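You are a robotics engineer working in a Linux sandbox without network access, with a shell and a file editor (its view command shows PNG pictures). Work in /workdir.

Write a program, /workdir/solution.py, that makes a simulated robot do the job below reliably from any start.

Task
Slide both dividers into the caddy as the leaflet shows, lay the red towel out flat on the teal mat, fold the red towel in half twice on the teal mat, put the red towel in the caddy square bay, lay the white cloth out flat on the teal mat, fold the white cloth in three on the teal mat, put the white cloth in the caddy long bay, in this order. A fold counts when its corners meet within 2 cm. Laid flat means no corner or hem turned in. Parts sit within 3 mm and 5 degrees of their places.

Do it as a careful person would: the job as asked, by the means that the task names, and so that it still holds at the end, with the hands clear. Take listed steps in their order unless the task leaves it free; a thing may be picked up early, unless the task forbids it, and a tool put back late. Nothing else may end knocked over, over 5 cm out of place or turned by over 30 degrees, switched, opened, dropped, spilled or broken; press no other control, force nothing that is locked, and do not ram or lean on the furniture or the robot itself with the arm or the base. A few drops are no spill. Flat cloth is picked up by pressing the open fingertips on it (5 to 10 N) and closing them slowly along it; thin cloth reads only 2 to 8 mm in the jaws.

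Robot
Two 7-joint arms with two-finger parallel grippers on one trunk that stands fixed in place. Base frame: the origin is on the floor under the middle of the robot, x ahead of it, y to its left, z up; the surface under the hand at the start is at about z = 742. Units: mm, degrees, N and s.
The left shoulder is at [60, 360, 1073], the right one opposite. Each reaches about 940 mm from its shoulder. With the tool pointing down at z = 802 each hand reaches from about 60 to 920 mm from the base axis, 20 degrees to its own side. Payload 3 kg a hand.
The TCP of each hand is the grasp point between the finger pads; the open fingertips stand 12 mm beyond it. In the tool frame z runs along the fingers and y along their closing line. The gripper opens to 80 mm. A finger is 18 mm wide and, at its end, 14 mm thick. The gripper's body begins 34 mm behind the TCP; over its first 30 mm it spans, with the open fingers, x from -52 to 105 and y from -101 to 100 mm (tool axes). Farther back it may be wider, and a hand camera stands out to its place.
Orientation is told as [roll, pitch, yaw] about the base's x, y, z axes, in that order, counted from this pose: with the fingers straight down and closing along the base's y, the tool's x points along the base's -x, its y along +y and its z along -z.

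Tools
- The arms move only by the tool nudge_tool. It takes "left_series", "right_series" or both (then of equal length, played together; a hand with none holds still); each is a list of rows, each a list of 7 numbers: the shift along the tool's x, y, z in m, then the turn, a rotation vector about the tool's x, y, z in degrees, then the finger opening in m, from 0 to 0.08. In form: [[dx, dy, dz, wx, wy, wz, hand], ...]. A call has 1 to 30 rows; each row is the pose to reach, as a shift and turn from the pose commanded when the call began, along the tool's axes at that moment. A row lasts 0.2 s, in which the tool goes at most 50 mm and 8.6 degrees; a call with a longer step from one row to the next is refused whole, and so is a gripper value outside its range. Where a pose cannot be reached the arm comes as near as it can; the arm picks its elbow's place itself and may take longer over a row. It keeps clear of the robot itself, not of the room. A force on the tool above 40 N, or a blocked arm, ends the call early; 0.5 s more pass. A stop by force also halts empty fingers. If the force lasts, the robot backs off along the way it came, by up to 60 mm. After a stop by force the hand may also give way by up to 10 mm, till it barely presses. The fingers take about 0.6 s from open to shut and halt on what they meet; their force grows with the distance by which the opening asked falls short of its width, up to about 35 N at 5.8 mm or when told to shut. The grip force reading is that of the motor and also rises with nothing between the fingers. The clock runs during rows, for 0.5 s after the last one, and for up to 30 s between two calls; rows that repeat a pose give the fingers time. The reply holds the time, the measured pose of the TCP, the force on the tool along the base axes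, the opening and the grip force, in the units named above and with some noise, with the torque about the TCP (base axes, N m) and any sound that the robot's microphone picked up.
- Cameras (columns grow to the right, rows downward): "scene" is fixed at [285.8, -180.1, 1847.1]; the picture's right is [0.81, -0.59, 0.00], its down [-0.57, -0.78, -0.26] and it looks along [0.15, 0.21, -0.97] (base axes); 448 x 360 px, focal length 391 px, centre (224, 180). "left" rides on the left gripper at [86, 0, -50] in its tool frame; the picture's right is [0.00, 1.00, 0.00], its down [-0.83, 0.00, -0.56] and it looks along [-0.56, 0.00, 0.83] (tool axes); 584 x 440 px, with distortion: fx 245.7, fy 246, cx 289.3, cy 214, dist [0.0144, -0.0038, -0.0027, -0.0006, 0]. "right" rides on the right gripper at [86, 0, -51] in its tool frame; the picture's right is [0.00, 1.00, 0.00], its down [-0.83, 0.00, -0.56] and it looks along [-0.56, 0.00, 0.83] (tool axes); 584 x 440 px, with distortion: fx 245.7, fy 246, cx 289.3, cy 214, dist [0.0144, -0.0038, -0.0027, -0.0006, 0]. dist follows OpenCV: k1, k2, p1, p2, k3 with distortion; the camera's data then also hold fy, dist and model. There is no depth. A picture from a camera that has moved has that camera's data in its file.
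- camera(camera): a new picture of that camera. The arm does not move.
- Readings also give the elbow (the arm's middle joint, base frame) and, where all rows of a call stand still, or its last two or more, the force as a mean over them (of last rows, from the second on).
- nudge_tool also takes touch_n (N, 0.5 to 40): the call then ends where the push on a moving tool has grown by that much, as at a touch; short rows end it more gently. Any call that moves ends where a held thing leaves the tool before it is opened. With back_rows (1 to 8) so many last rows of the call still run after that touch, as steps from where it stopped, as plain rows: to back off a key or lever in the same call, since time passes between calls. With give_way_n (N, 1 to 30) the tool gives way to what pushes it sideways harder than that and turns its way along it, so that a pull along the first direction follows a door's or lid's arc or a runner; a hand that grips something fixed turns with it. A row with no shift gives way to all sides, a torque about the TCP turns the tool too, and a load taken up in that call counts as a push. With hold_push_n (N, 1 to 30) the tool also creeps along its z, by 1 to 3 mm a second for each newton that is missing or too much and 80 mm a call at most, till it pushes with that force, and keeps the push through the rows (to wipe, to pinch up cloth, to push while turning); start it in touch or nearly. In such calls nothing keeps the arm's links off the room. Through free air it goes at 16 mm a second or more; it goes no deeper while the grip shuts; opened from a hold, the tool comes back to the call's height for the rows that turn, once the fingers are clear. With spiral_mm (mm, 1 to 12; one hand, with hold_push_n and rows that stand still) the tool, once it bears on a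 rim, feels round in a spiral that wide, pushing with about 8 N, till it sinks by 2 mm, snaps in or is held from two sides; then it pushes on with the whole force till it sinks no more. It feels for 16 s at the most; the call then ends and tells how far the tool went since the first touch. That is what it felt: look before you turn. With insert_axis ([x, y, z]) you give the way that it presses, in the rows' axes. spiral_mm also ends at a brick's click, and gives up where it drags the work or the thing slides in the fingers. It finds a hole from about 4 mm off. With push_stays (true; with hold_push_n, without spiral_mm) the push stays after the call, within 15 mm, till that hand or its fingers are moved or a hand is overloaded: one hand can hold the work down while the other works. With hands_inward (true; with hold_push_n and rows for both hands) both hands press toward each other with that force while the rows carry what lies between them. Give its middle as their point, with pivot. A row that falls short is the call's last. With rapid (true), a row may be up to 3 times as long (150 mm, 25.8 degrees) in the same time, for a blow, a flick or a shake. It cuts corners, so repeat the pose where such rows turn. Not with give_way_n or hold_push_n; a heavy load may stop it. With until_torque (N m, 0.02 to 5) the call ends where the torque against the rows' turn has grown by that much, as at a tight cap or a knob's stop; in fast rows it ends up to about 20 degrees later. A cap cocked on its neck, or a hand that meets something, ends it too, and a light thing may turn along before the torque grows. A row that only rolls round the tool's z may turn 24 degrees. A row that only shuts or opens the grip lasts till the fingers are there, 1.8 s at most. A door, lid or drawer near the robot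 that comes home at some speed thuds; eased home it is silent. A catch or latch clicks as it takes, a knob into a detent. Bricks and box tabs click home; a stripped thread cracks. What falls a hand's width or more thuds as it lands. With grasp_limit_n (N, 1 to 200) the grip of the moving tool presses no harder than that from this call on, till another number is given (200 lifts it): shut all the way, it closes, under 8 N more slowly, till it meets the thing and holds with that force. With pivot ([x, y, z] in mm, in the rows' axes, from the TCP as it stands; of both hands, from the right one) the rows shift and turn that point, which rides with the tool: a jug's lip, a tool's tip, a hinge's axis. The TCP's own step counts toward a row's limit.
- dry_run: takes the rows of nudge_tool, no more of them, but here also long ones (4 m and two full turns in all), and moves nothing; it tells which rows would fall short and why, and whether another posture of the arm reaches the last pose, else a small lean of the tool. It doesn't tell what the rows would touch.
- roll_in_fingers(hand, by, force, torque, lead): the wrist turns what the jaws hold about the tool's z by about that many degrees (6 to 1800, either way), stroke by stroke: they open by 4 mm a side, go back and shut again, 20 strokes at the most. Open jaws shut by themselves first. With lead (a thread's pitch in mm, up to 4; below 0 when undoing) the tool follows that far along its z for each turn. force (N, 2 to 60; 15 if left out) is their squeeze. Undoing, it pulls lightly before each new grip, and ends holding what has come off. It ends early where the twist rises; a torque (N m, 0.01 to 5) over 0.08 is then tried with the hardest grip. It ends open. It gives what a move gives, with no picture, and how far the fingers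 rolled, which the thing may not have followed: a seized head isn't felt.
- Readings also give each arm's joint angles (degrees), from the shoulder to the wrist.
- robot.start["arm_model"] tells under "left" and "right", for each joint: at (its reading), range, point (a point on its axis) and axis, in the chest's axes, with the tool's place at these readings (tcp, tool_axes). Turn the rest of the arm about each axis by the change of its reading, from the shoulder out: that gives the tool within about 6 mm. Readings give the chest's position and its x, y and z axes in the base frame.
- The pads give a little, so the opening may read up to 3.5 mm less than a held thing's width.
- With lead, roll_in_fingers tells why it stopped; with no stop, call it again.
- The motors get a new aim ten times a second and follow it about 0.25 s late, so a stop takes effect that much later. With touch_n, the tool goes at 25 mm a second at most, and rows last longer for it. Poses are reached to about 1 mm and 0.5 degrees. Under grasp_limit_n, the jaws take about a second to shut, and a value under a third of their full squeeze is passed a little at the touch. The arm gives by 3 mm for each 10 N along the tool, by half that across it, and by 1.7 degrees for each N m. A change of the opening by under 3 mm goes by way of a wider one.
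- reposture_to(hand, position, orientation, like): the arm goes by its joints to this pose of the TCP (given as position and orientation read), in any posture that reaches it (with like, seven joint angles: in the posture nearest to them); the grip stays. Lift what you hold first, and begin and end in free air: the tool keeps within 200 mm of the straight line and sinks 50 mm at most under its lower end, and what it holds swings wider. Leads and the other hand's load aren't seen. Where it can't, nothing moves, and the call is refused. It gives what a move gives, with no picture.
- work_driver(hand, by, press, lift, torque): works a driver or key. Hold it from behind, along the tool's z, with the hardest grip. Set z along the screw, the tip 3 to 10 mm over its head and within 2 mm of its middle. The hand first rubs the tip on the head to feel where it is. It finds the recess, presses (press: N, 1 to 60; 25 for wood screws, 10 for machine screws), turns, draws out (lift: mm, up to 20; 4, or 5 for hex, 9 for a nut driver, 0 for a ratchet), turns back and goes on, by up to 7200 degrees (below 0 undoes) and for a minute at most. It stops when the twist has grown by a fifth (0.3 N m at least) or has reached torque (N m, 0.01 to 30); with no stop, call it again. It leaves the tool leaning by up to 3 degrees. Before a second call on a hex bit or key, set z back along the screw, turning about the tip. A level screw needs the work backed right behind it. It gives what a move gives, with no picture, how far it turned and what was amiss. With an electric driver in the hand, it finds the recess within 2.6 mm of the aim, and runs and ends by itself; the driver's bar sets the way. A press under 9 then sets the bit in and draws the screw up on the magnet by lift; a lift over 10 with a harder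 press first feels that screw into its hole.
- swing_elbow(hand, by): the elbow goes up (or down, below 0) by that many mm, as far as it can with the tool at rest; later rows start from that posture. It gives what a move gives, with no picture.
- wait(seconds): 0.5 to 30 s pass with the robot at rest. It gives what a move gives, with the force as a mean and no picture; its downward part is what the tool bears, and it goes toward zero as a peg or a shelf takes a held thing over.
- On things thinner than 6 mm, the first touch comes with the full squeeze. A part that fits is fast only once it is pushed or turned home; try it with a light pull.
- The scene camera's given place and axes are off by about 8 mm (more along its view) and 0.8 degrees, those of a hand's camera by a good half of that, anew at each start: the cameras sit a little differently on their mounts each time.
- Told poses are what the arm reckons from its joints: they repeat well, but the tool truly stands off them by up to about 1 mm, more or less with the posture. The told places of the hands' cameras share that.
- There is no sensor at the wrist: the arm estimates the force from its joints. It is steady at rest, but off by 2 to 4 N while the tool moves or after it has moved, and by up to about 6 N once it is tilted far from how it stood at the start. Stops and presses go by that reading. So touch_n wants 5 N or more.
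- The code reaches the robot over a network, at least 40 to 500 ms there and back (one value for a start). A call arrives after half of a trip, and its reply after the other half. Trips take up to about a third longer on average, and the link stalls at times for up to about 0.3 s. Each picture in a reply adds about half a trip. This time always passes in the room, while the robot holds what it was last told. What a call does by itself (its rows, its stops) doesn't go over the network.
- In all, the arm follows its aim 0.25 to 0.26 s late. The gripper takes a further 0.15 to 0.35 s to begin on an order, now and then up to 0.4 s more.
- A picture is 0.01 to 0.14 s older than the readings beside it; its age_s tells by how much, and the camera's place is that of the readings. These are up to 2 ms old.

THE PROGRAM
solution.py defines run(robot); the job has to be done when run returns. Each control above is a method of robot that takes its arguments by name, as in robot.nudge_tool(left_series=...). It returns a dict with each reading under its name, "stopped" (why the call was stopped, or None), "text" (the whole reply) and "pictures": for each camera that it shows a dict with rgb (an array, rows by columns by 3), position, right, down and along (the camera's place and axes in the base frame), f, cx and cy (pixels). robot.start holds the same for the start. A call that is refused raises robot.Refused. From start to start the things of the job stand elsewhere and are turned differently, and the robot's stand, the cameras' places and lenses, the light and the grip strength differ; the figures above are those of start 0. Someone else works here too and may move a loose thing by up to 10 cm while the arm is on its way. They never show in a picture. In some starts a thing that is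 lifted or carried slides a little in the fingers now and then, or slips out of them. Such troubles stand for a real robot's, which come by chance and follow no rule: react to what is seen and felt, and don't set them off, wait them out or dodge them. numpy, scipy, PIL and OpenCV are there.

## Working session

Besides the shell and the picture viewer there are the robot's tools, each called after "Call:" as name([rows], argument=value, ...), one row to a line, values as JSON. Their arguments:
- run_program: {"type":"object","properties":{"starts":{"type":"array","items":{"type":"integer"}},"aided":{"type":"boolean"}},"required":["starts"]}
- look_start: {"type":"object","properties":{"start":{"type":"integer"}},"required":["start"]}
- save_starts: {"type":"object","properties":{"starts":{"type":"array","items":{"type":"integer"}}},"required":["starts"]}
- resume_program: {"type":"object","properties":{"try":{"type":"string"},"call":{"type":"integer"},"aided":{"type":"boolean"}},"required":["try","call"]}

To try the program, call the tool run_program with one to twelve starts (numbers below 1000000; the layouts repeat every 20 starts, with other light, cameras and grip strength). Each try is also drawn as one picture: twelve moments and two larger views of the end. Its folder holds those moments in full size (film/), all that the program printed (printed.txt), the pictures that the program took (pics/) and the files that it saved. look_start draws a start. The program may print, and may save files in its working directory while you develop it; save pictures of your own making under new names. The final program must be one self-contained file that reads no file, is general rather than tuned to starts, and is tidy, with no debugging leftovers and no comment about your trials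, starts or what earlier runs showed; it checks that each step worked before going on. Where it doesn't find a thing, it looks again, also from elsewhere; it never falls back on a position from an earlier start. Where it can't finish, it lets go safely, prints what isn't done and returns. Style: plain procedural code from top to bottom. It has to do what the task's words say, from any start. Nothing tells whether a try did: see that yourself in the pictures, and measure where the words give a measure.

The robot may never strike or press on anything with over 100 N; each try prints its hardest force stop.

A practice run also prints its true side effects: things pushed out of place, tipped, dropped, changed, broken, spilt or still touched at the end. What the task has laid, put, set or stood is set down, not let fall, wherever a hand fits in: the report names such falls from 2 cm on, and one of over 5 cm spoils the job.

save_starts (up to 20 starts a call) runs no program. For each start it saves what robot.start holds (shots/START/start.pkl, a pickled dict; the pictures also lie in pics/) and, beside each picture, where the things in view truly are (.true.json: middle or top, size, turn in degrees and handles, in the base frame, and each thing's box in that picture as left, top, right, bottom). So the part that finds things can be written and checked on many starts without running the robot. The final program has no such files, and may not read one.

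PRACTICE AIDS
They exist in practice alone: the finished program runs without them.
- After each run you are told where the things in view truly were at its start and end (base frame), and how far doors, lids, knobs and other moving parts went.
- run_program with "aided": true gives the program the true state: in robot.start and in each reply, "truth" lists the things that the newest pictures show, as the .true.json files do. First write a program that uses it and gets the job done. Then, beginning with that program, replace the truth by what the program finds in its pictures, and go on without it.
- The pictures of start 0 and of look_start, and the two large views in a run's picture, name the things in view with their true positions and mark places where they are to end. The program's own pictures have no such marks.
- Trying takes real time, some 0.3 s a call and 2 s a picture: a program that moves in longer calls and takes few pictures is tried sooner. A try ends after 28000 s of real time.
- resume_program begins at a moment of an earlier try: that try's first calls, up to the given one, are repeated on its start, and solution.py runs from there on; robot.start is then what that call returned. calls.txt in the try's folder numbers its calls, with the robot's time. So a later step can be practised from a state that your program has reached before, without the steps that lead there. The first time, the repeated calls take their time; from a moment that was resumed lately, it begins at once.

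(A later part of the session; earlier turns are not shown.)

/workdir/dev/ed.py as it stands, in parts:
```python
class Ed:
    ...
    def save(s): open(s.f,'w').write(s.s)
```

```bash
cd /workdir/dev; cat p70_job.py; cat dbg.py
```

```text
# ---------------------------------------------------------------- the job

def has_size(cloth, length, width):
    """Whether the cloth's outline is a full rectangle of about this size."""
    return abs(cloth["length"] - length) < 20 and abs(cloth["width"] - width) < 22 and cloth["gap"] < 30


def fold_up(colour):
    """Lay the cloth out flat and fold it, beginning afresh if a fold comes out wrong; returns it as last seen."""
    folds = {"red": ((fold_in_half, (CLOTH_SIDE, CLOTH_SIDE / 2)), (fold_again, (CLOTH_SIDE / 2, CLOTH_SIDE / 2))),
             "white": ((fold_in_three, (CLOTH_SIDE, CLOTH_SIDE / 3 + 5)),)}[colour]
    near = search(lambda view: spot_cloth([view], colour), CLOTH_NAME[colour])["middle"]
    trailed, folded, done = towards(mat_heading()) * (colour == "red"), False, 0
    for _ in range(3 * len(folds)):
        if done == 0:
            cloth = flatten(colour, near, trailed, folded)
        fold, size = folds[done]
        try:
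            near = fold(cloth)
        except Trouble as trouble:
            print(f"{CLOTH_NAME[colour]}: {trouble}")
            log("TROUBLE", trouble); show()  #D
            let_go()
            near = cloth["middle"]
        cloth = see_cloth(colour, near)
        dcloth(colour, cloth, "F%d" % (done + 1))  #D
        if has_size(cloth, *size):
            done += 1
        elif done == 0 or not has_size(cloth, *folds[done - 1][1]):
            log("BADFOLD")  #D
            near, trailed, folded, done = cloth["middle"], towards(mat_heading()) * (4 if colour == "red" else -4), True, 0
        if done == len(folds):
            return cloth
    raise Trouble("its folds do not come out right")


def follow_caddy():
    """See where the caddy stands by now."""
    park("right")
    caddy = fit_caddy(look("right"), STATE["caddy"])
    log("follow", caddy and caddy["middle"], caddy and caddy["angle"]); tshow("caddy")  #D
    if caddy is None:
        find_caddy()
    else:
        STATE["caddy"] = caddy


def put_away(colour):
    """Flatten and fold the cloth, and put it into its bay."""
    STATE["cloth"] = CLOTH_NAME[colour]; log("VAR", colour)  #D
    cloth = fold_up(colour)
    follow_caddy()
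    (stow_square if colour == "red" else stow_strip)(cloth)
    park("left")
    look_down("right", bay_middle(colour), 340); log("CLOTH", _N[0], "END", bay_middle(colour)); tshow(CLOTH_NAME[colour]); tshow("caddy")  #D


# ---- debugging helpers (not part of the final program)
import pickle, time, json
_T0 = time.time()
_STARTS = [[440.7, 390.9, 1061.3, 482.9, -54.1, 1009.8], [567.7, 380.4, 1040.0, 558.8, -120.7, 1001.8], [484.6, 297.8, 989.7, 409.2, -33.4, 1062.1], [543.4, 417.4, 992.3, 481.3, -61.7, 1011.0], [444.5, 288.9, 980.6, 482.6, -48.0, 1041.8], [448.1, 360.9, 1049.0, 538.0, -112.3, 989.2], [492.8, 434.7, 1067.6, 621.3, -107.8, 1082.1], [507.5, 372.0, 1026.2, 482.2, -53.0, 1015.3], [522.2, 314.7, 1016.4, 407.7, -43.5, 1079.7], [492.3, 339.7, 1021.4, 600.6, -125.3, 1082.4], [548.1, 420.9, 1014.2, 406.9, -55.6, 1047.4], [482.6, 345.3, 1042.8, 408.4, -41.6, 1068.1], [538.2, 365.0, 1080.3, 478.6, -78.6, 1016.0], [399.6, 351.4, 1047.3, 577.4, -138.1, 985.7], [511.2, 396.5, 981.2, 581.6, -145.9, 1032.3], [469.8, 300.3, 1062.8, 667.0, -125.9, 1005.1], [430.6, 339.7, 1015.6, 409.0, -33.8, 1086.0], [574.8, 385.6, 1053.0, 409.4, -35.6, 1048.1], [544.4, 383.7, 1066.9, 615.1, -102.4, 1083.8], [452.5, 311.0, 1042.3, 614.8, -114.5, 1047.4]]
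def variant(robot):
    p = np.array(robot.start["left_position"] + robot.start["right_position"])
    return int(np.argmin([np.linalg.norm(p - q) for q in _STARTS]))
def log(*a):
    with open("log.txt", "a") as f:
        print("[%.0f|%.0f]" % (STATE["reading"]["time"], time.time() - _T0), *[np.round(x, 1).tolist() if isinstance(x, (np.ndarray, float, np.floating)) else x for x in a], file=f)
def show(tag="", hands=HANDS):
    r = STATE["reading"]
    log(tag, *[f"{h[0]}: {r[h+'_position']} {r[h+'_orientation']} F{r[h+'_wrist_force']} w{r[h+'_grip_width']} g{r[h+'_grasp_force']}" for h in hands], r["stopped"] or "")
def tfind(name, r=None):
    for t in (r or STATE["reading"]).get("truth") or []:
        if t["name"] == name: return t
def tshow(name, tag=""):
    t = tfind(name)
    if t and "own_corners" in t: log(tag, name, [[int(v) for v in c] for c in t["own_corners"]], "open", 100*t["lies_open"], "top", t["top_z"])
    elif t: log(tag, name, t.get("centre"), t.get("yaw"), t.get("tilt"))
    return t
def shot(cam, name):
    r = STATE["robot"].camera(camera=cam)
    q = dict(r["pictures"][cam]); q["truth"] = r.get("truth"); q["cam"] = cam
    q["read"] = {k: v for k, v in STATE["reading"].items() if k not in ("pictures", "truth", "arm_model")}
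    pickle.dump(q, open(name + ".pkl", "wb"))
    if r.get("truth"): STATE["reading"]["truth"] = r["truth"]
    return q
def dbegin(robot):
    STATE.update(robot=robot, reading=robot.start, grip={h: (0.0 if robot.start[h + "_grasp_force"] > 10 else robot.start[h + "_grip_width"]) for h in HANDS})
    STATE.update(balance={h: np.ones(3, np.float32) for h in HANDS}, mount={h: np.zeros(6) for h in HANDS}, mat={"z": SURFACE})
_N = [0]
def look(hand):
    _N[0] += 1
    r = STATE["robot"].camera(camera=hand)
    q = dict(r["pictures"][hand]); q["truth"] = r.get("truth"); q["cam"] = hand
    q["read"] = {k: v for k, v in STATE["reading"].items() if k not in ("pictures", "truth", "arm_model")}
    q["state"] = {k: v for k, v in STATE.items() if k not in ("robot", "reading")}
    import sys
    q["caller"] = [sys._getframe(k).f_code.co_name for k in (1, 2)]
    pickle.dump(q, open("v%03d.pkl" % _N[0], "wb"))
    if r.get("truth"): STATE["reading"]["truth"] = r["truth"]
    log("look", _N[0], hand, *q["caller"])
    return view_of(q, hand)
def watch_arm():
    j = np.radians(STATE["reading"]["left_joint angles"]); m = 316 * np.sin(-j[1]) * np.sin(j[0])
    if m > 105: log("WALL", int(m), position("left").astype(int).tolist(), np.degrees(j).astype(int).tolist())
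def dcloth(colour, b, tag=""):
    log("CLOTH", _N[0], tag, b["middle"], b["angle"], "LxW", b["length"], b["width"], "gap", b["gap"], "area%", 100 * b["area"] / CLOTH_SIDE ** 2)
    tshow(CLOTH_NAME[colour])
def quick(robot):
    """Stand-in for the survey: one calibration of the left camera."""
    STATE["mat"] = {"middle": np.array([525.0, 40.0]), "angle": 0.0, "length": 340.0, "width": 320.0, "z": 742.0}
    STATE["caddy"] = {"middle": np.array([510.0, -295.0]), "angle": 0.0}
    park("right"); calibrate("left")
def quickstate():
    STATE["mat"] = {"middle": np.array([525.0, 40.0]), "angle": 0.0, "length": 340.0, "width": 320.0, "z": 742.0}
    STATE["caddy"] = {"middle": np.array([510.0, -295.0]), "angle": 0.0}
def quick_dividers():
    """Open loop, for cloth experiments only."""
    park("right")
    for kind, y in (("long", 472.5), ("short", 417.0)):
        plate = standing_plate(kind, (510.0, y), 0.0, 794.0); goal = seated_plate(kind)
        held = take_standing("left", plate, goal)
        hover, pose = hand_for(held, goal, 70)
        go({"left": [(at(position("left"), hover[2]),), (hover, pose)]}, step=40.0)
        settle("left", *hand_for(held, goal, 42))
        move({"left": hand_for(held, goal, -2)}, step=5.0, touch_n=9); show("put " + kind, ["left"])
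        set_grip({"left": 20.0}); go({"left": (position("left") + 90 * UP,)})
def quick_red_away():
    grip = {"start": np.array([449.0, 309.0]), "end": np.array([449.0, 309.0]), "wide": 70.0, "pose": turned(-45)}
    pinch({"left": grip})
    move({"left": [(np.array([449.0, 309.0, 1000.0]),), (np.array([450.0, -225.0, 1000.0]), turned(-45)), (np.array([450.0, -225.0, 830.0]),)]})
    set_grip({"left": 60.0}); move({"left": (np.array([450.0, -225.0, 980.0]),)})
CAP = [1e9, 4000]
_watch = watch_arm
def watch_arm():
    _watch()
    if STATE["reading"]["time"] > CAP[0] or time.time() - _T0 > CAP[1]: raise TimeoutError("cap")
```

```bash
cd /workdir/dev; sed -i 's/"wide": 70.0, "pose": turned(-45)}/"wide": 70.0, "pose": turned(-45), "most": 80.0}/' dbg.py; for s in 0 1 2 3 4 5; do echo "== $s"; grep -v " look " ../runs/045_start$s/log.txt | sed -n '/VAR/,$p' | cut -c1-230 | sed -E 's/l: \[[^]]*\] \[[^]]*\] F\[[^]]*\]/l:/; s/r: \[[^]]*\] \[[^]]*\] F\[[^]]*\]/r:/' | grep -v "sides\|wide\|gap 2" | cut -c1-150; done
```

```text
== 0
[80|114]  red towel [[382, 377, 753], [386, 242, 742], [508, 230, 749], [533, 359, 741]] open 31.0 top 790.0
[80|114] LAY [415.8, 362.8] [421.1, 259.1] 3.6 8.1 False
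[85|118] swung left [7, -4, -17, 149, 0, 55, -95] 
[88|122] swung right [71, 29, -15, 106, 27, 36, -56] 
[102|166] pinched l: w9.2 g34.7 r: w7.6 g20.3 
[105|177] raised 3.2 3.2
[108|198] elbow! left 101.1 101.0 [-100, 17, 93, 152, -30, 32, -66]
[111|210] WALL 117 [470, 276, 954] [-107, 23, 117, 149, -31, 46, -53]
[113|217] elbow! left 113.1 57.5 [-126, 15, 137, 150, -17, 42, -62]
[118|241] elbow! left 53.3 52.5 [-55, 10, 79, 124, -14, 55, -58]
[121|255] elbow! left 104.5 90.4 [-30, 25, 56, 106, -25, 62, -54]
[125|272] STOP stopped in row 13 (right hand): the force on the tool changed by as much as was asked; the commanded pose now lies on th
[155|380] swung right [-8, -28, -9, 155, -5, 52, -43] 
[160|386] swung left [14, 20, 16, 93, 4, 84, 28] 
[162|390] CLOTH 7  [459.7, 70.0] 82.0 LxW 281.1 194.6 gap 31.8 area% 64.1
[162|390]  red towel [[425, 221, 741], [446, -35, 743], [511, -79, 749], [574, 172, 743]] open 69.0 top 769.0
[162|390] LAY [534.7, 163.4] [479.3, -55.4] -14.0 -0.0 True
[166|394] swung left [-1, 14, 23, 127, -8, 41, -76] 
[169|398] swung right [56, 13, -22, 128, 10, 40, -49] 
[181|428] pinched l: w1.8 g24.6 r: w2.4 g22.7 
[183|436] raised 1.8 2.4
[194|477] STOP stopped in row 4 (right hand): the force on the tool changed by as much as was asked; the commanded pose now lies on the
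[213|530] swung right [-8, -28, -9, 155, -5, 52, -43] 
[218|536] swung left [13, 20, 16, 93, 4, 84, 29] 
[219|539] CLOTH 8  [529.1, 56.4] -89.8 LxW 264.4 254.7 gap 13.5 area% 92.2
[219|539]  red towel [[402, 189, 743], [402, -68, 743], [659, -67, 749], [658, 177, 743]] open 100.0 top 758.0
[219|539] SMOOTH
[223|543] swung left [24, 0, 4, 144, -9, 44, -53] 
[226|546] swung right [20, 8, 19, 135, -12, 42, -40] 
[241|577] swung right [-8, -28, -9, 155, -5, 52, -42] 
[245|587] CLOTH 9  [504.9, 58.2] -0.6 LxW 268.8 260.6 gap 13.9 area% 95.6
[245|587]  red towel [[372, 190, 743], [379, -68, 743], [637, -64, 751], [630, 186, 743]] open 100.0 top 751.0
[248|590] swung left [2, 6, 22, 138, -15, 40, -54] 
[251|593] swung right [22, 15, 13, 125, -12, 44, -44] 
[262|620] JOLT l: w4.0 g0.1 r: w3.4 g1.4 stopped in row 16 (left hand): the held thing left the tool; the commande
[267|640] pinched l: w0.0 g27.4 r: w2.4 g35.1 
[269|648] raised 0.0 2.4
[277|677] JOLT l: w40.8 g0.0 stopped in row 8 (left hand): the force on the tool passed its limit at 40 N (the readings are from after the stop); the 
[288|723] pinched l: w8.0 g34.2 
[288|723] WEDGED ['left']
[297|759] raised 49.6
[303|782] JOLT l: w55.6 g0.5 stopped in row 6 (left hand): the force on the tool passed its limit at 40 N (the readings are from after the stop); the 
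[314|826] pinched l: w3.0 g15.7 
[316|834] raised 3.0
[333|894] swung right [-8, -28, -9, 155, -5, 52, -43] 
[337|899] swung left [15, 27, 14, 83, 3, 87, 28] 
[339|903]  red towel [[501, 192, 743], [481, -61, 746], [485, -61, 743], [527, 180, 743]] open 49.0 top 768.0
[342|906] swung left [58, 25, -18, 110, 9, 46, 31] 
[356|946] pinched l: w3.6 g21.0 
[358|955] raised 3.2
[378|1028] swung left [12, 24, 10, 87, 3, 87, 21] 
[380|1031] CLOTH 11 F2 [560.8, 133.8] 83.4 LxW 145.0 133.1 gap 9.9 area% 26.5
[380|1031]  red towel [[503, 213, 742], [511, 212, 751], [506, 190, 761], [516, 191, 743]] open 28.0 top 789.0
[384|1035] swung left [1, 8, 24, 137, -8, 32, -64] 
[392|1051] JOLT l: w50.8 g0.4 stopped in row 9 (left hand): the force on the tool passed its limit at 40 N (the readings are from after the stop); the
[399|1084] pinched l: w9.0 g35.6 
[401|1094] raised 8.8
[410|1139] hang red towel [[318, -168, 904], [316, -168, 911], [320, -188, 912], [336, -184, 902]] open 12.0 top 931.0
[416|1166] hang red towel [[446, -165, 759], [445, -165, 765], [448, -185, 764], [459, -183, 757]] open 18.0 top 785.0
[426|1190] swung left [-7, -28, -10, 155, -6, 52, -42] 
[429|1192] swung right [7, 3, 6, 121, 4, 74, 11] 
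[431|1194] FAILED cap
[431|1194]  l: w35.6 g0.0 r: w79.8 g0.0 
== 1
[80|111]  red towel [[382, 377, 753], [386, 243, 742], [508, 230, 749], [533, 359, 741]] open 31.0 top 790.0
[80|112] LAY [416.1, 364.1] [422.0, 260.1] 2.6 9.1 False
[84|115] swung left [8, -4, -17, 148, 0, 55, -96] 
[87|119] swung right [71, 30, -16, 106, 27, 36, -55] 
[94|130] elbow! left 70.9 70.9 [-48, 15, 38, 158, -32, 16, -65]
[103|170] JOLT l: w3.9 g0.2 r: w5.9 g2.3 stopped in row 16 (left hand): the held thing left the tool; the com
[108|198] pinched l: w2.7 g35.1 r: w2.7 g34.7 
[110|209] raised 2.7 2.7
[114|231] elbow! left 98.2 98.3 [-100, 16, 93, 153, -30, 31, -67]
[116|244] WALL 114 [472, 278, 954] [-107, 22, 117, 148, -30, 46, -54]
[118|251] elbow! left 110.1 47.5 [-131, 13, 141, 149, -15, 42, -65]
[123|273] elbow! left 53.9 53.9 [-56, 10, 80, 124, -15, 55, -57]
[126|286] elbow! left 105.8 91.4 [-31, 25, 56, 105, -25, 63, -55]
[130|301] STOP stopped in row 13 (left hand): the force on the tool changed by as much as was asked; the commanded pose now lies on the
[155|391] swung right [-7, -28, -9, 155, -5, 52, -43] 
[160|397] swung left [13, 20, 16, 93, 4, 84, 28] 
[162|399] CLOTH 7  [436.8, 77.7] 72.2 LxW 253.6 182.9 gap 61.5 area% 53.9
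[162|399]  red towel [[417, 212, 741], [437, -37, 743], [446, -40, 743], [564, 170, 743]] open 58.0 top 764.0
[162|399] LAY [523.9, 167.7] [443.5, -33.2] -22.2 3.3 True
[166|404] swung left [-2, 13, 24, 129, -8, 41, -83] 
[169|408] swung right [56, 10, -18, 132, 8, 38, -36] 
[181|444] pinched l: w3.5 g5.9 r: w3.1 g35.1 
[183|454] raised 3.5 3.1
[194|506] STOP stopped in row 5 (left hand): the force on the tool changed by as much as was asked; the commanded pose now lies on the 
[213|563] swung right [-8, -28, -9, 155, -5, 52, -42] 
[217|569] swung left [11, 21, 18, 92, 3, 84, 29] 
[218|572] CLOTH 8  [539.2, 50.0] -87.7 LxW 246.8 240.9 gap 43.0 area% 72.0
[218|572]  red towel [[420, 144, 757], [453, -51, 743], [633, -66, 743], [644, 174, 743]] open 77.0 top 777.0
[218|572] LAY [619.3, 148.2] [627.3, -53.7] 2.0 6.8 True
[222|576] swung left [3, 26, 16, 109, -8, 48, -63] 
[226|584] swung right [37, 33, -12, 97, 9, 53, -70] 
[238|617] pinched l: w2.3 g25.0 r: w3.1 g34.9 
[240|628] raised 2.3 2.7
[252|680] elbow! left -88.3 -62.8 [5, -23, 27, 149, 4, 56, -61]
[253|687] STOP stopped in row 4 (left hand): the force on the tool changed by as much as was asked; the commanded pose now lies on the 
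[273|746] swung right [-7, -28, -9, 155, -5, 52, -43] 
[277|752] swung left [13, 20, 16, 93, 3, 84, 29] 
[278|755] CLOTH 9  [551.6, 59.6] -83.4 LxW 254.7 235.6 gap 46.1 area% 72.2
[278|755]  red towel [[426, 172, 756], [469, -42, 744], [646, -50, 743], [635, 192, 748]] open 75.0 top 775.0
[278|755] LAY [459.4, 160.2] [498.7, -13.9] 12.8 6.8 False
[282|759] swung left [21, 0, 4, 144, -6, 41, -46] 
[285|764] swung right [12, 15, 23, 126, -10, 39, -58] 
[294|784] JOLT l: w37.8 g0.0 r: w39.8 g0.0 stopped in row 7 (left hand): the force on the tool passed its limit a
[297|797] JOLT l: w30.0 g0.0 r: w29.6 g0.1 stopped in row 9 (left hand): the force on the tool passed its limit 
[301|815] JOLT l: w19.1 g1.6 r: w17.6 g0.1 stopped in row 10 (left hand): the force on the tool passed its limit
[306|840] pinched l: w2.3 g24.3 r: w2.3 g23.9 
[308|850] raised 2.3 2.3
[319|897] STOP stopped in row 8 (left hand): the force on the tool changed by as much as was asked; the commanded pose now lies on the 
[343|975] swung right [-8, -28, -8, 155, -5, 52, -43] 
[349|983] CLOTH 10  [498.8, 89.9] 0.0 LxW 265.0 257.9 gap 14.4 area% 92.5
[349|983]  red towel [[367, 220, 742], [366, -33, 744], [622, -35, 744], [617, 220, 746]] open 100.0 top 757.0
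[352|987] swung left [8, 3, 13, 141, -13, 38, -57] 
[356|991] swung right [23, 16, 15, 123, -13, 46, -41] 
[366|1016] JOLT l: w49.1 g0.2 r: w49.5 g0.0 stopped in row 9 (left hand): the held thing left the tool; the comman
[370|1031] JOLT l: w30.0 g0.4 r: w30.4 g0.0 stopped in row 12 (left hand): the held thing left the tool; the comma
[386|1087] pinched l: w4.7 g3.7 r: w8.6 g29.2 
[386|1087] WEDGED ['right']
[394|1116] raised 4.3 63.6
[406|1154] pinched r: w3.5 g35.3 
[408|1162] raised 3.5
[424|1210] swung right [-9, -28, -8, 155, -5, 52, -43] 
[428|1213] swung left [15, 27, 13, 83, 3, 88, 28] 
[430|1215] CLOTH 11 F1 [542.3, 55.0] -89.8 LxW 270.1 117.8 gap 12.5 area% 42.6
[430|1215]  red towel [[485, 185, 762], [489, -72, 745], [492, -68, 743], [507, 178, 754]] open 48.0 top 762.0
[432|1217] swung left [28, 25, 13, 110, -9, 46, 48] 
[434|1218] FAILED cap
[434|1218]  l: w67.5 g0.1 r: w28.5 g0.1 
== 2
[71|103]  red towel [[382, 377, 753], [386, 243, 742], [508, 230, 749], [533, 359, 741]] open 31.0 top 790.0
[71|104] LAY [416.6, 364.2] [422.2, 259.1] 2.4 7.6 False
[75|107] swung left [8, -4, -18, 149, -1, 55, -96] 
[78|110] swung right [70, 29, -15, 106, 26, 36, -54] 
[94|166] pinched l: w10.8 g22.3 r: w11.5 g22.7 
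[96|174] raised 3.6 11.2
[99|193] elbow! left 109.7 109.8 [-99, 19, 92, 152, -33, 33, -65]
[101|202] WALL 120 [472, 278, 953] [-105, 23, 115, 148, -31, 47, -53]
[102|207] elbow! left 116.3 64.9 [-121, 15, 132, 149, -19, 43, -62]
[108|229] elbow! left 49.8 49.9 [-55, 9, 78, 124, -13, 54, -58]
[110|240] elbow! left 104.9 89.4 [-30, 25, 55, 105, -25, 62, -55]
[137|336] swung right [-8, -28, -9, 155, -5, 52, -43] 
[142|341] swung left [13, 21, 16, 92, 4, 84, 29] 
[143|344] CLOTH 7  [443.3, 70.2] 75.3 LxW 258.4 220.4 gap 48.0 area% 71.6
[143|344]  red towel [[361, 213, 741], [359, -28, 743], [499, -77, 747], [577, 169, 743]] open 74.0 top 769.0
[143|344] LAY [538.8, 163.7] [469.2, -51.7] -17.8 0.2 True
[147|348] swung left [3, 14, 19, 126, -7, 42, -81] 
[149|352] swung right [55, 12, -21, 130, 9, 39, -45] 
[160|377] pinched l: w2.9 g8.7 r: w2.5 g12.7 
[162|387] raised 2.9 2.9
[171|425] STOP stopped in row 4 (right hand): the force on the tool changed by as much as was asked; the commanded pose now lies on the
[189|470] swung right [-8, -28, -9, 156, -5, 51, -43] 
[192|475] swung left [14, 20, 15, 93, 4, 84, 29] 
[194|478] CLOTH 8  [528.7, 54.5] 89.5 LxW 265.7 252.9 gap 9.9 area% 91.8
[194|478]  red towel [[403, 186, 751], [402, -72, 746], [653, -67, 744], [638, 181, 743]] open 98.0 top 759.0
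[194|478] SMOOTH
[197|483] swung left [23, 0, 5, 144, -9, 43, -53] 
[200|486] swung right [20, 8, 19, 135, -12, 42, -39] 
[213|515] swung right [-8, -28, -9, 155, -5, 52, -43] 
[217|521] CLOTH 9  [506.3, 51.4] -1.4 LxW 268.9 263.1 gap 14.5 area% 96.7
[217|521]  red towel [[375, 186, 748], [373, -73, 747], [630, -73, 744], [633, 181, 743]] open 100.0 top 749.0
[220|525] swung left [3, 7, 21, 136, -15, 40, -54] 
[223|529] swung right [17, 14, 17, 127, -14, 44, -43] 
[233|554] JOLT l: w24.8 g0.3 r: w25.2 g0.2 stopped in row 9 (left hand): the held thing left the tool; the command
[236|565] JOLT l: w20.9 g0.0 r: w20.9 g0.2 stopped in row 8 (right hand): the held thing left the tool; the command
[242|594] pinched l: w2.5 g24.1 r: w2.5 g23.9 
[244|602] raised 2.5 2.5
[259|655] swung right [-8, -28, -9, 155, -5, 52, -43] 
[263|660] swung left [14, 27, 15, 82, 2, 88, 29] 
[264|662] CLOTH 10 F1 [546.9, 53.1] 89.5 LxW 267.7 136.2 gap 12.1 area% 49.2
[264|662]  red towel [[483, 187, 750], [487, -73, 753], [487, -69, 748], [491, 182, 746]] open 54.0 top 755.0
[266|665] swung left [50, 25, -9, 109, 3, 46, 38] 
[279|712] pinched l: w3.6 g23.8 
[281|722] raised 3.6
[300|799] CLOTH 11 F2 [547.0, 121.6] -3.7 LxW 138.8 133.6 gap 7.8 area% 25.0
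[300|799]  red towel [[481, 188, 748], [493, 190, 758], [490, 178, 760], [491, 183, 744]] open 27.0 top 764.0
[303|802] swung left [13, 5, 13, 140, -5, 30, -62] 
[314|843] pinched l: w11.5 g23.0 
[314|843] WEDGED ['left']
[321|875] raised 52.2
[331|920] pinched l: w4.7 g6.7 
[332|931] raised 4.3
[342|977] hang red towel [[350, -176, 932], [365, -180, 940], [368, -192, 932], [269, -206, 791]] open 15.0 top 940.0
[347|1007] hang red towel [[491, -176, 771], [496, -174, 780], [493, -182, 774], [337, -222, 784]] open 24.0 top 809.0
[360|1043] swung left [-7, -28, -10, 155, -6, 52, -42] 
[362|1045] swung right [6, 3, 7, 121, 4, 74, 12] 
[364|1048] CLOTH 12 END [457.5, -232.0]
[364|1048]  red towel [[498, -170, 756], [514, -164, 750], [515, -176, 750], [344, -218, 784]] open 28.0 top 809.0
[364|1048]  caddy [515.0, -295.0, 760.0] -91.0 0
== 3
[66|94]  red towel [[382, 377, 753], [386, 242, 742], [508, 230, 749], [533, 359, 741]] open 31.0 top 790.0
[66|94] LAY [416.6, 364.3] [422.0, 258.9] 2.3 7.3 False
[69|98] swung left [7, -4, -17, 149, -1, 55, -95] 
[72|101] swung right [70, 29, -15, 106, 25, 36, -53] 
[85|143] pinched l: w9.4 g22.0 r: w12.4 g22.8 
[87|151] raised 3.1 11.9
[90|167] elbow! left 104.9 105.0 [-99, 18, 92, 152, -32, 32, -66]
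[92|176] WALL 119 [472, 277, 954] [-106, 23, 116, 148, -31, 47, -54]
[93|181] elbow! left 114.2 56.5 [-126, 14, 137, 149, -16, 43, -64]
[98|201] elbow! left 57.2 56.7 [-55, 11, 79, 124, -15, 55, -57]
[101|210] elbow! left 106.3 90.3 [-30, 25, 55, 105, -25, 62, -55]
[127|298] swung right [-8, -28, -9, 155, -5, 52, -43] 
[131|303] swung left [12, 20, 17, 93, 3, 84, 29] 
[133|306] CLOTH 7  [454.7, 70.4] 78.7 LxW 266.0 191.0 gap 39.2 area% 62.0
[133|306]  red towel [[414, 208, 743], [413, -31, 743], [496, -73, 747], [573, 173, 743]] open 66.0 top 767.0
[133|306] LAY [534.5, 166.6] [464.6, -47.1] -17.7 0.8 True
[136|310] swung left [-1, 14, 23, 127, -8, 42, -79] 
[139|313] swung right [55, 12, -20, 130, 9, 40, -44] 
[150|342] pinched l: w2.0 g12.5 r: w2.7 g10.4 
[151|349] raised 2.0 2.7
[160|385] STOP stopped in row 4 (left hand): the force on the tool changed by as much as was asked; the commanded pose now lies on the 
[177|426] swung right [-8, -28, -9, 155, -5, 52, -43] 
[180|430] swung left [12, 21, 17, 92, 3, 84, 29] 
[182|432] CLOTH 8  [529.7, 51.5] 88.1 LxW 262.1 250.0 gap 10.7 area% 90.9
[182|432]  red towel [[410, 181, 756], [406, -73, 744], [651, -68, 744], [660, 173, 743]] open 97.0 top 761.0
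[182|433] SMOOTH
[185|436] swung left [21, 0, 8, 144, -10, 42, -54] 
[187|439] swung right [20, 8, 19, 134, -12, 42, -38] 
[200|465] swung right [-7, -28, -10, 155, -5, 52, -42] 
[204|470] CLOTH 9  [510.4, 51.6] -0.5 LxW 264.0 261.8 gap 15.4 area% 96.3
[204|470]  red towel [[381, 182, 755], [379, -74, 743], [633, -70, 744], [633, 181, 751]] open 100.0 top 755.0
[207|473] swung left [5, 7, 19, 136, -15, 40, -53] 
[209|476] swung right [14, 14, 20, 126, -15, 44, -43] 
[217|496] JOLT l: w50.0 g0.1 r: w50.2 g0.5 stopped in row 9 (right hand): the held thing left the tool; the command
[229|543] pinched l: w2.7 g13.0 r: w2.5 g27.0 
[231|551] raised 2.7 2.5
[245|600] swung right [-8, -28, -9, 155, -5, 52, -43] 
[249|604] swung left [14, 27, 15, 82, 2, 88, 29] 
[250|607] CLOTH 10 F1 [533.6, 52.5] 89.3 LxW 265.4 136.7 gap 13.3 area% 48.6
[250|607]  red towel [[477, 184, 754], [476, -72, 748], [474, -69, 743], [478, 182, 743]] open 54.0 top 756.0
[252|610] swung left [25, 24, 17, 111, -11, 46, 49] 
[264|650] pinched l: w3.6 g26.8 
[266|658] raised 3.4
[281|720] CLOTH 11 F2 [535.4, 124.5] -4.4 LxW 137.3 132.9 gap 10.1 area% 24.9
[281|720]  red towel [[470, 181, 748], [482, 194, 754], [480, 181, 762], [478, 182, 743]] open 28.0 top 765.0
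[284|724] swung left [23, 4, 5, 142, -4, 29, -62] 
[294|766] pinched l: w4.7 g27.2 
[296|775] raised 4.3
[305|820] hang red towel [[322, -196, 924], [316, -183, 926], [322, -186, 933], [308, -221, 886]] open 15.0 top 948.0
[310|852] hang red towel [[464, -198, 774], [458, -183, 779], [465, -185, 779], [437, -212, 764]] open 18.0 top 804.0
[323|905] swung left [-8, -28, -9, 155, -5, 52, -42] 
[326|908] swung right [7, 3, 6, 121, 4, 74, 12] 
[327|911] CLOTH 12 END [457.5, -232.0]
[327|911]  red towel [[522, -189, 786], [526, -183, 782], [566, -189, 755], [474, -202, 779]] open 24.0 top 799.0
[327|911]  caddy [542.0, -296.0, 760.0] -91.0 0
== 4
[76|110]  red towel [[382, 377, 753], [386, 243, 742], [508, 230, 749], [533, 359, 741]] open 31.0 top 790.0
[76|110] LAY [417.7, 365.2] [424.3, 259.8] 2.9 8.6 False
[79|113] swung left [10, -4, -20, 149, -1, 55, -95] 
[83|117] swung right [70, 30, -15, 105, 25, 36, -54] 
[101|179] pinched l: w3.5 g5.3 r: w3.2 g27.3 
[103|190] raised 3.0 3.2
[106|208] elbow! left 96.7 96.7 [-98, 16, 92, 152, -30, 31, -67]
[108|218] WALL 115 [474, 278, 954] [-106, 22, 116, 148, -29, 46, -54]
[110|224] elbow! left 110.5 49.8 [-128, 13, 139, 149, -15, 42, -64]
[116|248] elbow! left 64.5 29.4 [-46, 6, 68, 124, -9, 54, -61]
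[118|261] elbow! left 92.8 76.1 [-26, 22, 50, 105, -21, 61, -56]
[150|381] swung right [-8, -28, -9, 155, -5, 52, -43] 
[155|386] swung left [13, 21, 16, 92, 4, 84, 29] 
[156|390] CLOTH 7  [446.9, 65.2] 77.0 LxW 267.9 190.2 gap 52.5 area% 57.5
[156|390]  red towel [[424, 212, 741], [434, -36, 743], [473, -66, 743], [568, 164, 743]] open 60.0 top 772.0
[156|390] LAY [529.2, 159.5] [453.9, -43.6] -19.5 4.4 True
[160|393] swung left [-2, 14, 25, 128, -9, 41, -80] 
[163|397] swung right [56, 11, -20, 131, 9, 39, -41] 
[175|431] pinched l: w2.5 g10.8 r: w3.0 g11.7 
[177|439] raised 2.5 3.0
[187|484] STOP stopped in row 5 (left hand): the force on the tool changed by as much as was asked; the commanded pose now lies on the 
[205|534] swung right [-8, -28, -9, 155, -5, 52, -43] 
[209|540] swung left [14, 20, 15, 92, 4, 84, 28] 
[210|543]  red towel [[414, 151, 755], [448, -96, 743], [638, -69, 743], [667, 173, 743]] open 89.0 top 772.0
[210|543] SMOOTH
[214|547] swung left [18, 2, 13, 142, -11, 40, -44] 
[217|550] swung right [17, 10, 16, 131, -13, 42, -50] 
[231|577] swung right [-8, -28, -9, 155, -5, 52, -43] 
[234|586]  red towel [[381, 152, 752], [420, -99, 743], [637, -67, 743], [636, 180, 750]] open 94.0 top 768.0
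[234|586] LAY [419.7, 142.7] [456.4, -78.5] 10.4 6.7 False
[238|589] swung left [26, 0, 6, 143, -7, 47, -41] 
[240|592] swung right [19, 6, 17, 137, -12, 39, -53] 
[249|609] JOLT l: w39.0 g0.1 r: w39.0 g0.3 stopped in row 7 (left hand): the force on the tool passed its limit at 
[251|619] JOLT l: w39.0 g0.1 r: w39.5 g1.0 stopped in row 7 (left hand): the held thing left the tool; the comman
[254|633] JOLT l: w32.2 g0.1 r: w31.8 g0.0 stopped in row 9 (left hand): the force on the tool passed its limit at 
[266|678] JOLT l: w0.0 g21.0 r: w7.5 g23.9 stopped in row 17 (left hand): the force on the tool passed its limit a
[270|690] pinched l: w0.0 g21.2 r: w7.5 g24.5 
[272|699] raised 0.0 2.5
[278|719] JOLT l: w44.2 g0.0 stopped in row 7 (left hand): the force on the tool passed its limit at 40 N (the readings are from after the stop); the 
[280|726] JOLT l: w45.0 g0.0 stopped in row 7 (left hand): the force on the tool passed its limit at 40 N (the readings are from after the stop); the 
[286|753] pinched l: w1.5 g26.6 
[288|760] raised 1.5
[299|802] STOP stopped in row 4 (left hand): the force on the tool changed by as much as was asked; the commanded pose now lies on the 
[326|903] swung right [-8, -27, -9, 155, -5, 52, -43] 
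[332|910] CLOTH 10  [516.5, 87.6] -88.0 LxW 262.2 229.8 gap 15.4 area% 82.1
[332|910]  red towel [[417, 208, 741], [428, -21, 743], [625, -34, 743], [613, 222, 747]] open 87.0 top 765.0
[332|910] LAY [579.8, 205.6] [589.1, -16.9] 2.4 1.5 True
[335|915] swung left [-3, 18, 19, 121, -7, 43, -66] 
[339|918] swung right [41, 30, -11, 101, 8, 51, -66] 
[346|935] JOLT l: w39.0 g0.9 r: w36.8 g0.2 stopped in row 9 (left hand): the force on the tool passed its limit
[352|958] pinched l: w2.5 g14.0 r: w2.5 g20.6 
[354|966] raised 2.5 2.5
[364|1001] STOP stopped in row 4 (right hand): the force on the tool changed by as much as was asked; the commanded pose now lies on the
[382|1044] swung right [-7, -28, -9, 155, -5, 51, -43] 
[386|1047] swung left [12, 21, 18, 92, 3, 84, 29] 
[388|1050] CLOTH 11  [531.3, 50.6] -89.5 LxW 261.4 250.0 gap 13.7 area% 90.0
[388|1050]  red towel [[408, 179, 754], [409, -71, 743], [647, -71, 743], [657, 174, 743]] open 93.0 top 760.0
[388|1050] NOTFLAT
[391|1053] swung left [1, 10, 22, 132, -17, 42, -52] 
[394|1055] swung right [21, 17, 12, 121, -13, 45, -47] 
[410|1096] pinched l: w7.5 g24.6 r: w3.0 g6.3 
[410|1096] WEDGED ['left']
[417|1122] raised 44.5 2.8
[431|1164] FAILED cap
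[431|1164]  l: w3.2 g4.8 r: w2.8 g6.4 
== 5
[75|102]  red towel [[382, 377, 753], [386, 243, 742], [508, 230, 749], [533, 359, 741]] open 31.0 top 790.0
[75|102] LAY [415.4, 365.3] [422.3, 257.1] 3.0 8.2 False
[78|106] swung left [9, -4, -18, 149, -1, 56, -95] 
[82|109] swung right [69, 29, -14, 106, 25, 36, -54] 
[100|180] pinched l: w3.0 g9.0 r: w7.0 g9.6 
[102|190] raised 3.0 4.0
[106|210] elbow! left 101.5 102.6 [-99, 17, 93, 152, -33, 32, -64]
[108|222] WALL 122 [472, 278, 954] [-105, 23, 115, 148, -31, 47, -53]
[110|228] elbow! left 118.4 65.0 [-122, 15, 132, 149, -19, 43, -62]
[115|250] elbow! left 48.9 48.8 [-54, 9, 78, 124, -13, 55, -58]
[118|261] elbow! left 103.2 90.1 [-31, 24, 56, 106, -25, 62, -54]
[122|280] STOP stopped in row 13 (right hand): the force on the tool changed by as much as was asked; the commanded pose now lies on th
[145|367] swung right [-8, -28, -9, 156, -5, 51, -43] 
[150|372] swung left [11, 20, 18, 93, 3, 84, 29] 
[151|376] CLOTH 7  [430.4, 71.6] 71.7 LxW 254.2 187.2 gap 78.2 area% 49.7
[151|376]  red towel [[412, 211, 743], [430, -11, 743], [484, -71, 744], [560, 159, 743]] open 53.0 top 775.0
[151|376] LAY [517.5, 153.3] [447.5, -44.0] -18.0 4.2 True
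[155|381] swung left [0, 13, 24, 129, -7, 40, -78] 
[158|385] swung right [55, 10, -19, 133, 8, 38, -41] 
[169|418] pinched l: w3.0 g5.1 r: w4.0 g3.2 
[171|426] raised 3.0 2.5
[181|466] STOP stopped in row 4 (right hand): the force on the tool changed by as much as was asked; the commanded pose now lies on the
[200|518] swung right [-8, -28, -9, 155, -5, 52, -43] 
[203|523] swung left [13, 20, 16, 93, 4, 84, 28] 
[205|528] CLOTH 8  [534.3, 46.0] -88.5 LxW 261.3 243.2 gap 17.7 area% 85.1
[205|528]  red towel [[412, 173, 754], [428, -77, 744], [645, -77, 744], [650, 174, 743]] open 90.0 top 771.0
[205|528] SMOOTH
[208|532] swung left [18, 1, 11, 144, -10, 41, -50] 
[211|536] swung right [19, 10, 18, 132, -13, 42, -43] 
[226|574] swung right [-7, -28, -10, 155, -5, 52, -43] 
[229|579]  red towel [[379, 174, 750], [402, -78, 744], [639, -74, 747], [635, 181, 743]] open 97.0 top 760.0
[233|583] swung left [2, 8, 22, 136, -15, 41, -50] 
[236|587] swung right [22, 16, 12, 123, -13, 45, -46] 
[248|624] pinched l: w8.8 g21.0 r: w2.8 g22.7 
[248|624] WEDGED ['left']
[255|656] raised 38.5 2.5
[266|701] pinched l: w9.5 g23.0 
[266|701] WEDGED ['left']
[274|736] raised 44.5
[283|775] pinched l: w10.2 g21.5 
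[285|783] raised 9.8
[300|843] swung right [-8, -28, -9, 155, -5, 52, -42] 
[305|848] swung left [13, 27, 16, 83, 1, 87, 29] 
[307|852]  red towel [[511, 189, 754], [488, -62, 747], [492, -81, 744], [498, 169, 750]] open 51.0 top 761.0
[309|854] swung left [45, 25, -3, 108, 0, 46, 39] 
[322|903] pinched l: w3.5 g22.9 
[324|913] raised 3.2
[340|990] CLOTH 11 F2 [555.1, 118.4] 81.7 LxW 138.9 132.7 gap 12.3 area% 24.6
[340|990]  red towel [[506, 197, 743], [503, 190, 747], [509, 184, 763], [496, 169, 744]] open 27.0 top 770.0
[343|995] swung left [24, 5, 1, 141, -2, 30, -70] 
[354|1028] pinched l: w4.0 g5.9 
[356|1039] raised 3.8
[365|1082] hang red towel [[332, -166, 901], [341, -164, 927], [358, -175, 942], [291, -201, 794]] open 16.0 top 950.0
[371|1108] hang red towel [[469, -164, 754], [487, -166, 762], [508, -209, 760], [326, -223, 768]] open 26.0 top 803.0
[380|1136] swung left [-7, -28, -10, 155, -6, 52, -42] 
[383|1141] CLOTH 12 END [457.5, -232.0]
[383|1141]  red towel [[485, -162, 751], [507, -164, 748], [520, -199, 745], [348, -213, 757]] open 27.0 top 797.0
[383|1141]  caddy [521.0, -294.0, 760.0] -92.0 0
```

```bash
cd /workdir/dev; cat /tmp/f1b.py | head -50; H=130 python3 /tmp/f1b.py F1,F2,END 45/0 45/2 45/3 45/5; cp v/a.png v/b.png; cat /tmp/t.py
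```

```text
exec(open('/workdir/dev/off.py').read())
ims=[]; tags=sys.argv[1].split(',')
for spec in sys.argv[2:]:
    r,s=spec.split('/'); d=f'runs/{int(r):03d}_start{s}'
    for l in [l.split() for l in open(d+'/log.txt')]:
      if l[1:2]==['CLOTH'] and l[3] in tags:
        v=loadv(d,int(l[2])); txt=' '.join(l); mid=np.array(eval(txt[txt.index('[',2):txt.index(']',txt.index('[',2))+1]))
        H=int(os.environ.get('H',160))
        c=plan(v,746,mid,H,H/160); im=c['rgb']; im=np.clip(255*(im/np.percentile(im,99.5))**1.0,0,255).astype(np.uint8).copy()
        for t in v['truth'].values():
            for k,p in enumerate(t.get('own_corners',[])): cv2.circle(im,tuple(int(x) for x in ((np.array(p[:2])-c['origin'])*160/H)[::-1]),3,[(0,255,0),(255,255,0),(0,255,255),(255,255,255)][k])
        im=im[::-1,::-1].copy(); cv2.putText(im,spec+l[3],(2,12),0,0.45,(255,255,0),1); ims.append(im)
tile(ims,4,'v/a.png')
exec(open('/workdir/dev/off.py').read())
d=runs(int(sys.argv[1]))[0] if len(sys.argv)<3 else f'runs/{int(sys.argv[1]):03d}_start{sys.argv[2]}'
ims=[]
for f in sorted(glob.glob(d+'/t_*'))+sorted(glob.glob(d+'/v*.pkl'))[-2:]:
    im=np.array(pickle.load(open(f,'rb'))['rgb']).astype(np.float32); im=255*(im/255)**0.7
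    im=cv2.resize(im[40:420,99:479],(300,300),interpolation=cv2.INTER_AREA) if '/t_' in f else cv2.resize(im[20:420,92:492],(300,300),interpolation=cv2.INTER_AREA)
    im=np.clip(im,0,255).astype(np.uint8).copy(); cv2.putText(im,os.path.basename(f)[:-4],(2,12),0,0.45,(255,255,0),1); ims.append(im)
tile(ims,5,'v/a.png')cp: cannot stat 'v/a.png': No such file or directory
```

View /workdir/dev/v/b.png

```text
The path /workdir/dev/v/b.png does not exist. Please provide a valid path.
```

```bash
cd /workdir; cp v/a.png v/b.png; python3 /tmp/t.py 45 3; cp v/a.png v/c.png;  python3 /tmp/t.py 45 2; python3 -c "
from PIL import Image
a=Image.open('v/c.png');b=Image.open('v/a.png');c=Image.new('RGB',(max(a.width,b.width),a.height+b.height));c.paste(a,(0,0));c.paste(b,(0,a.height));c.save('v/c.png')"
```

```text
(no output)
```

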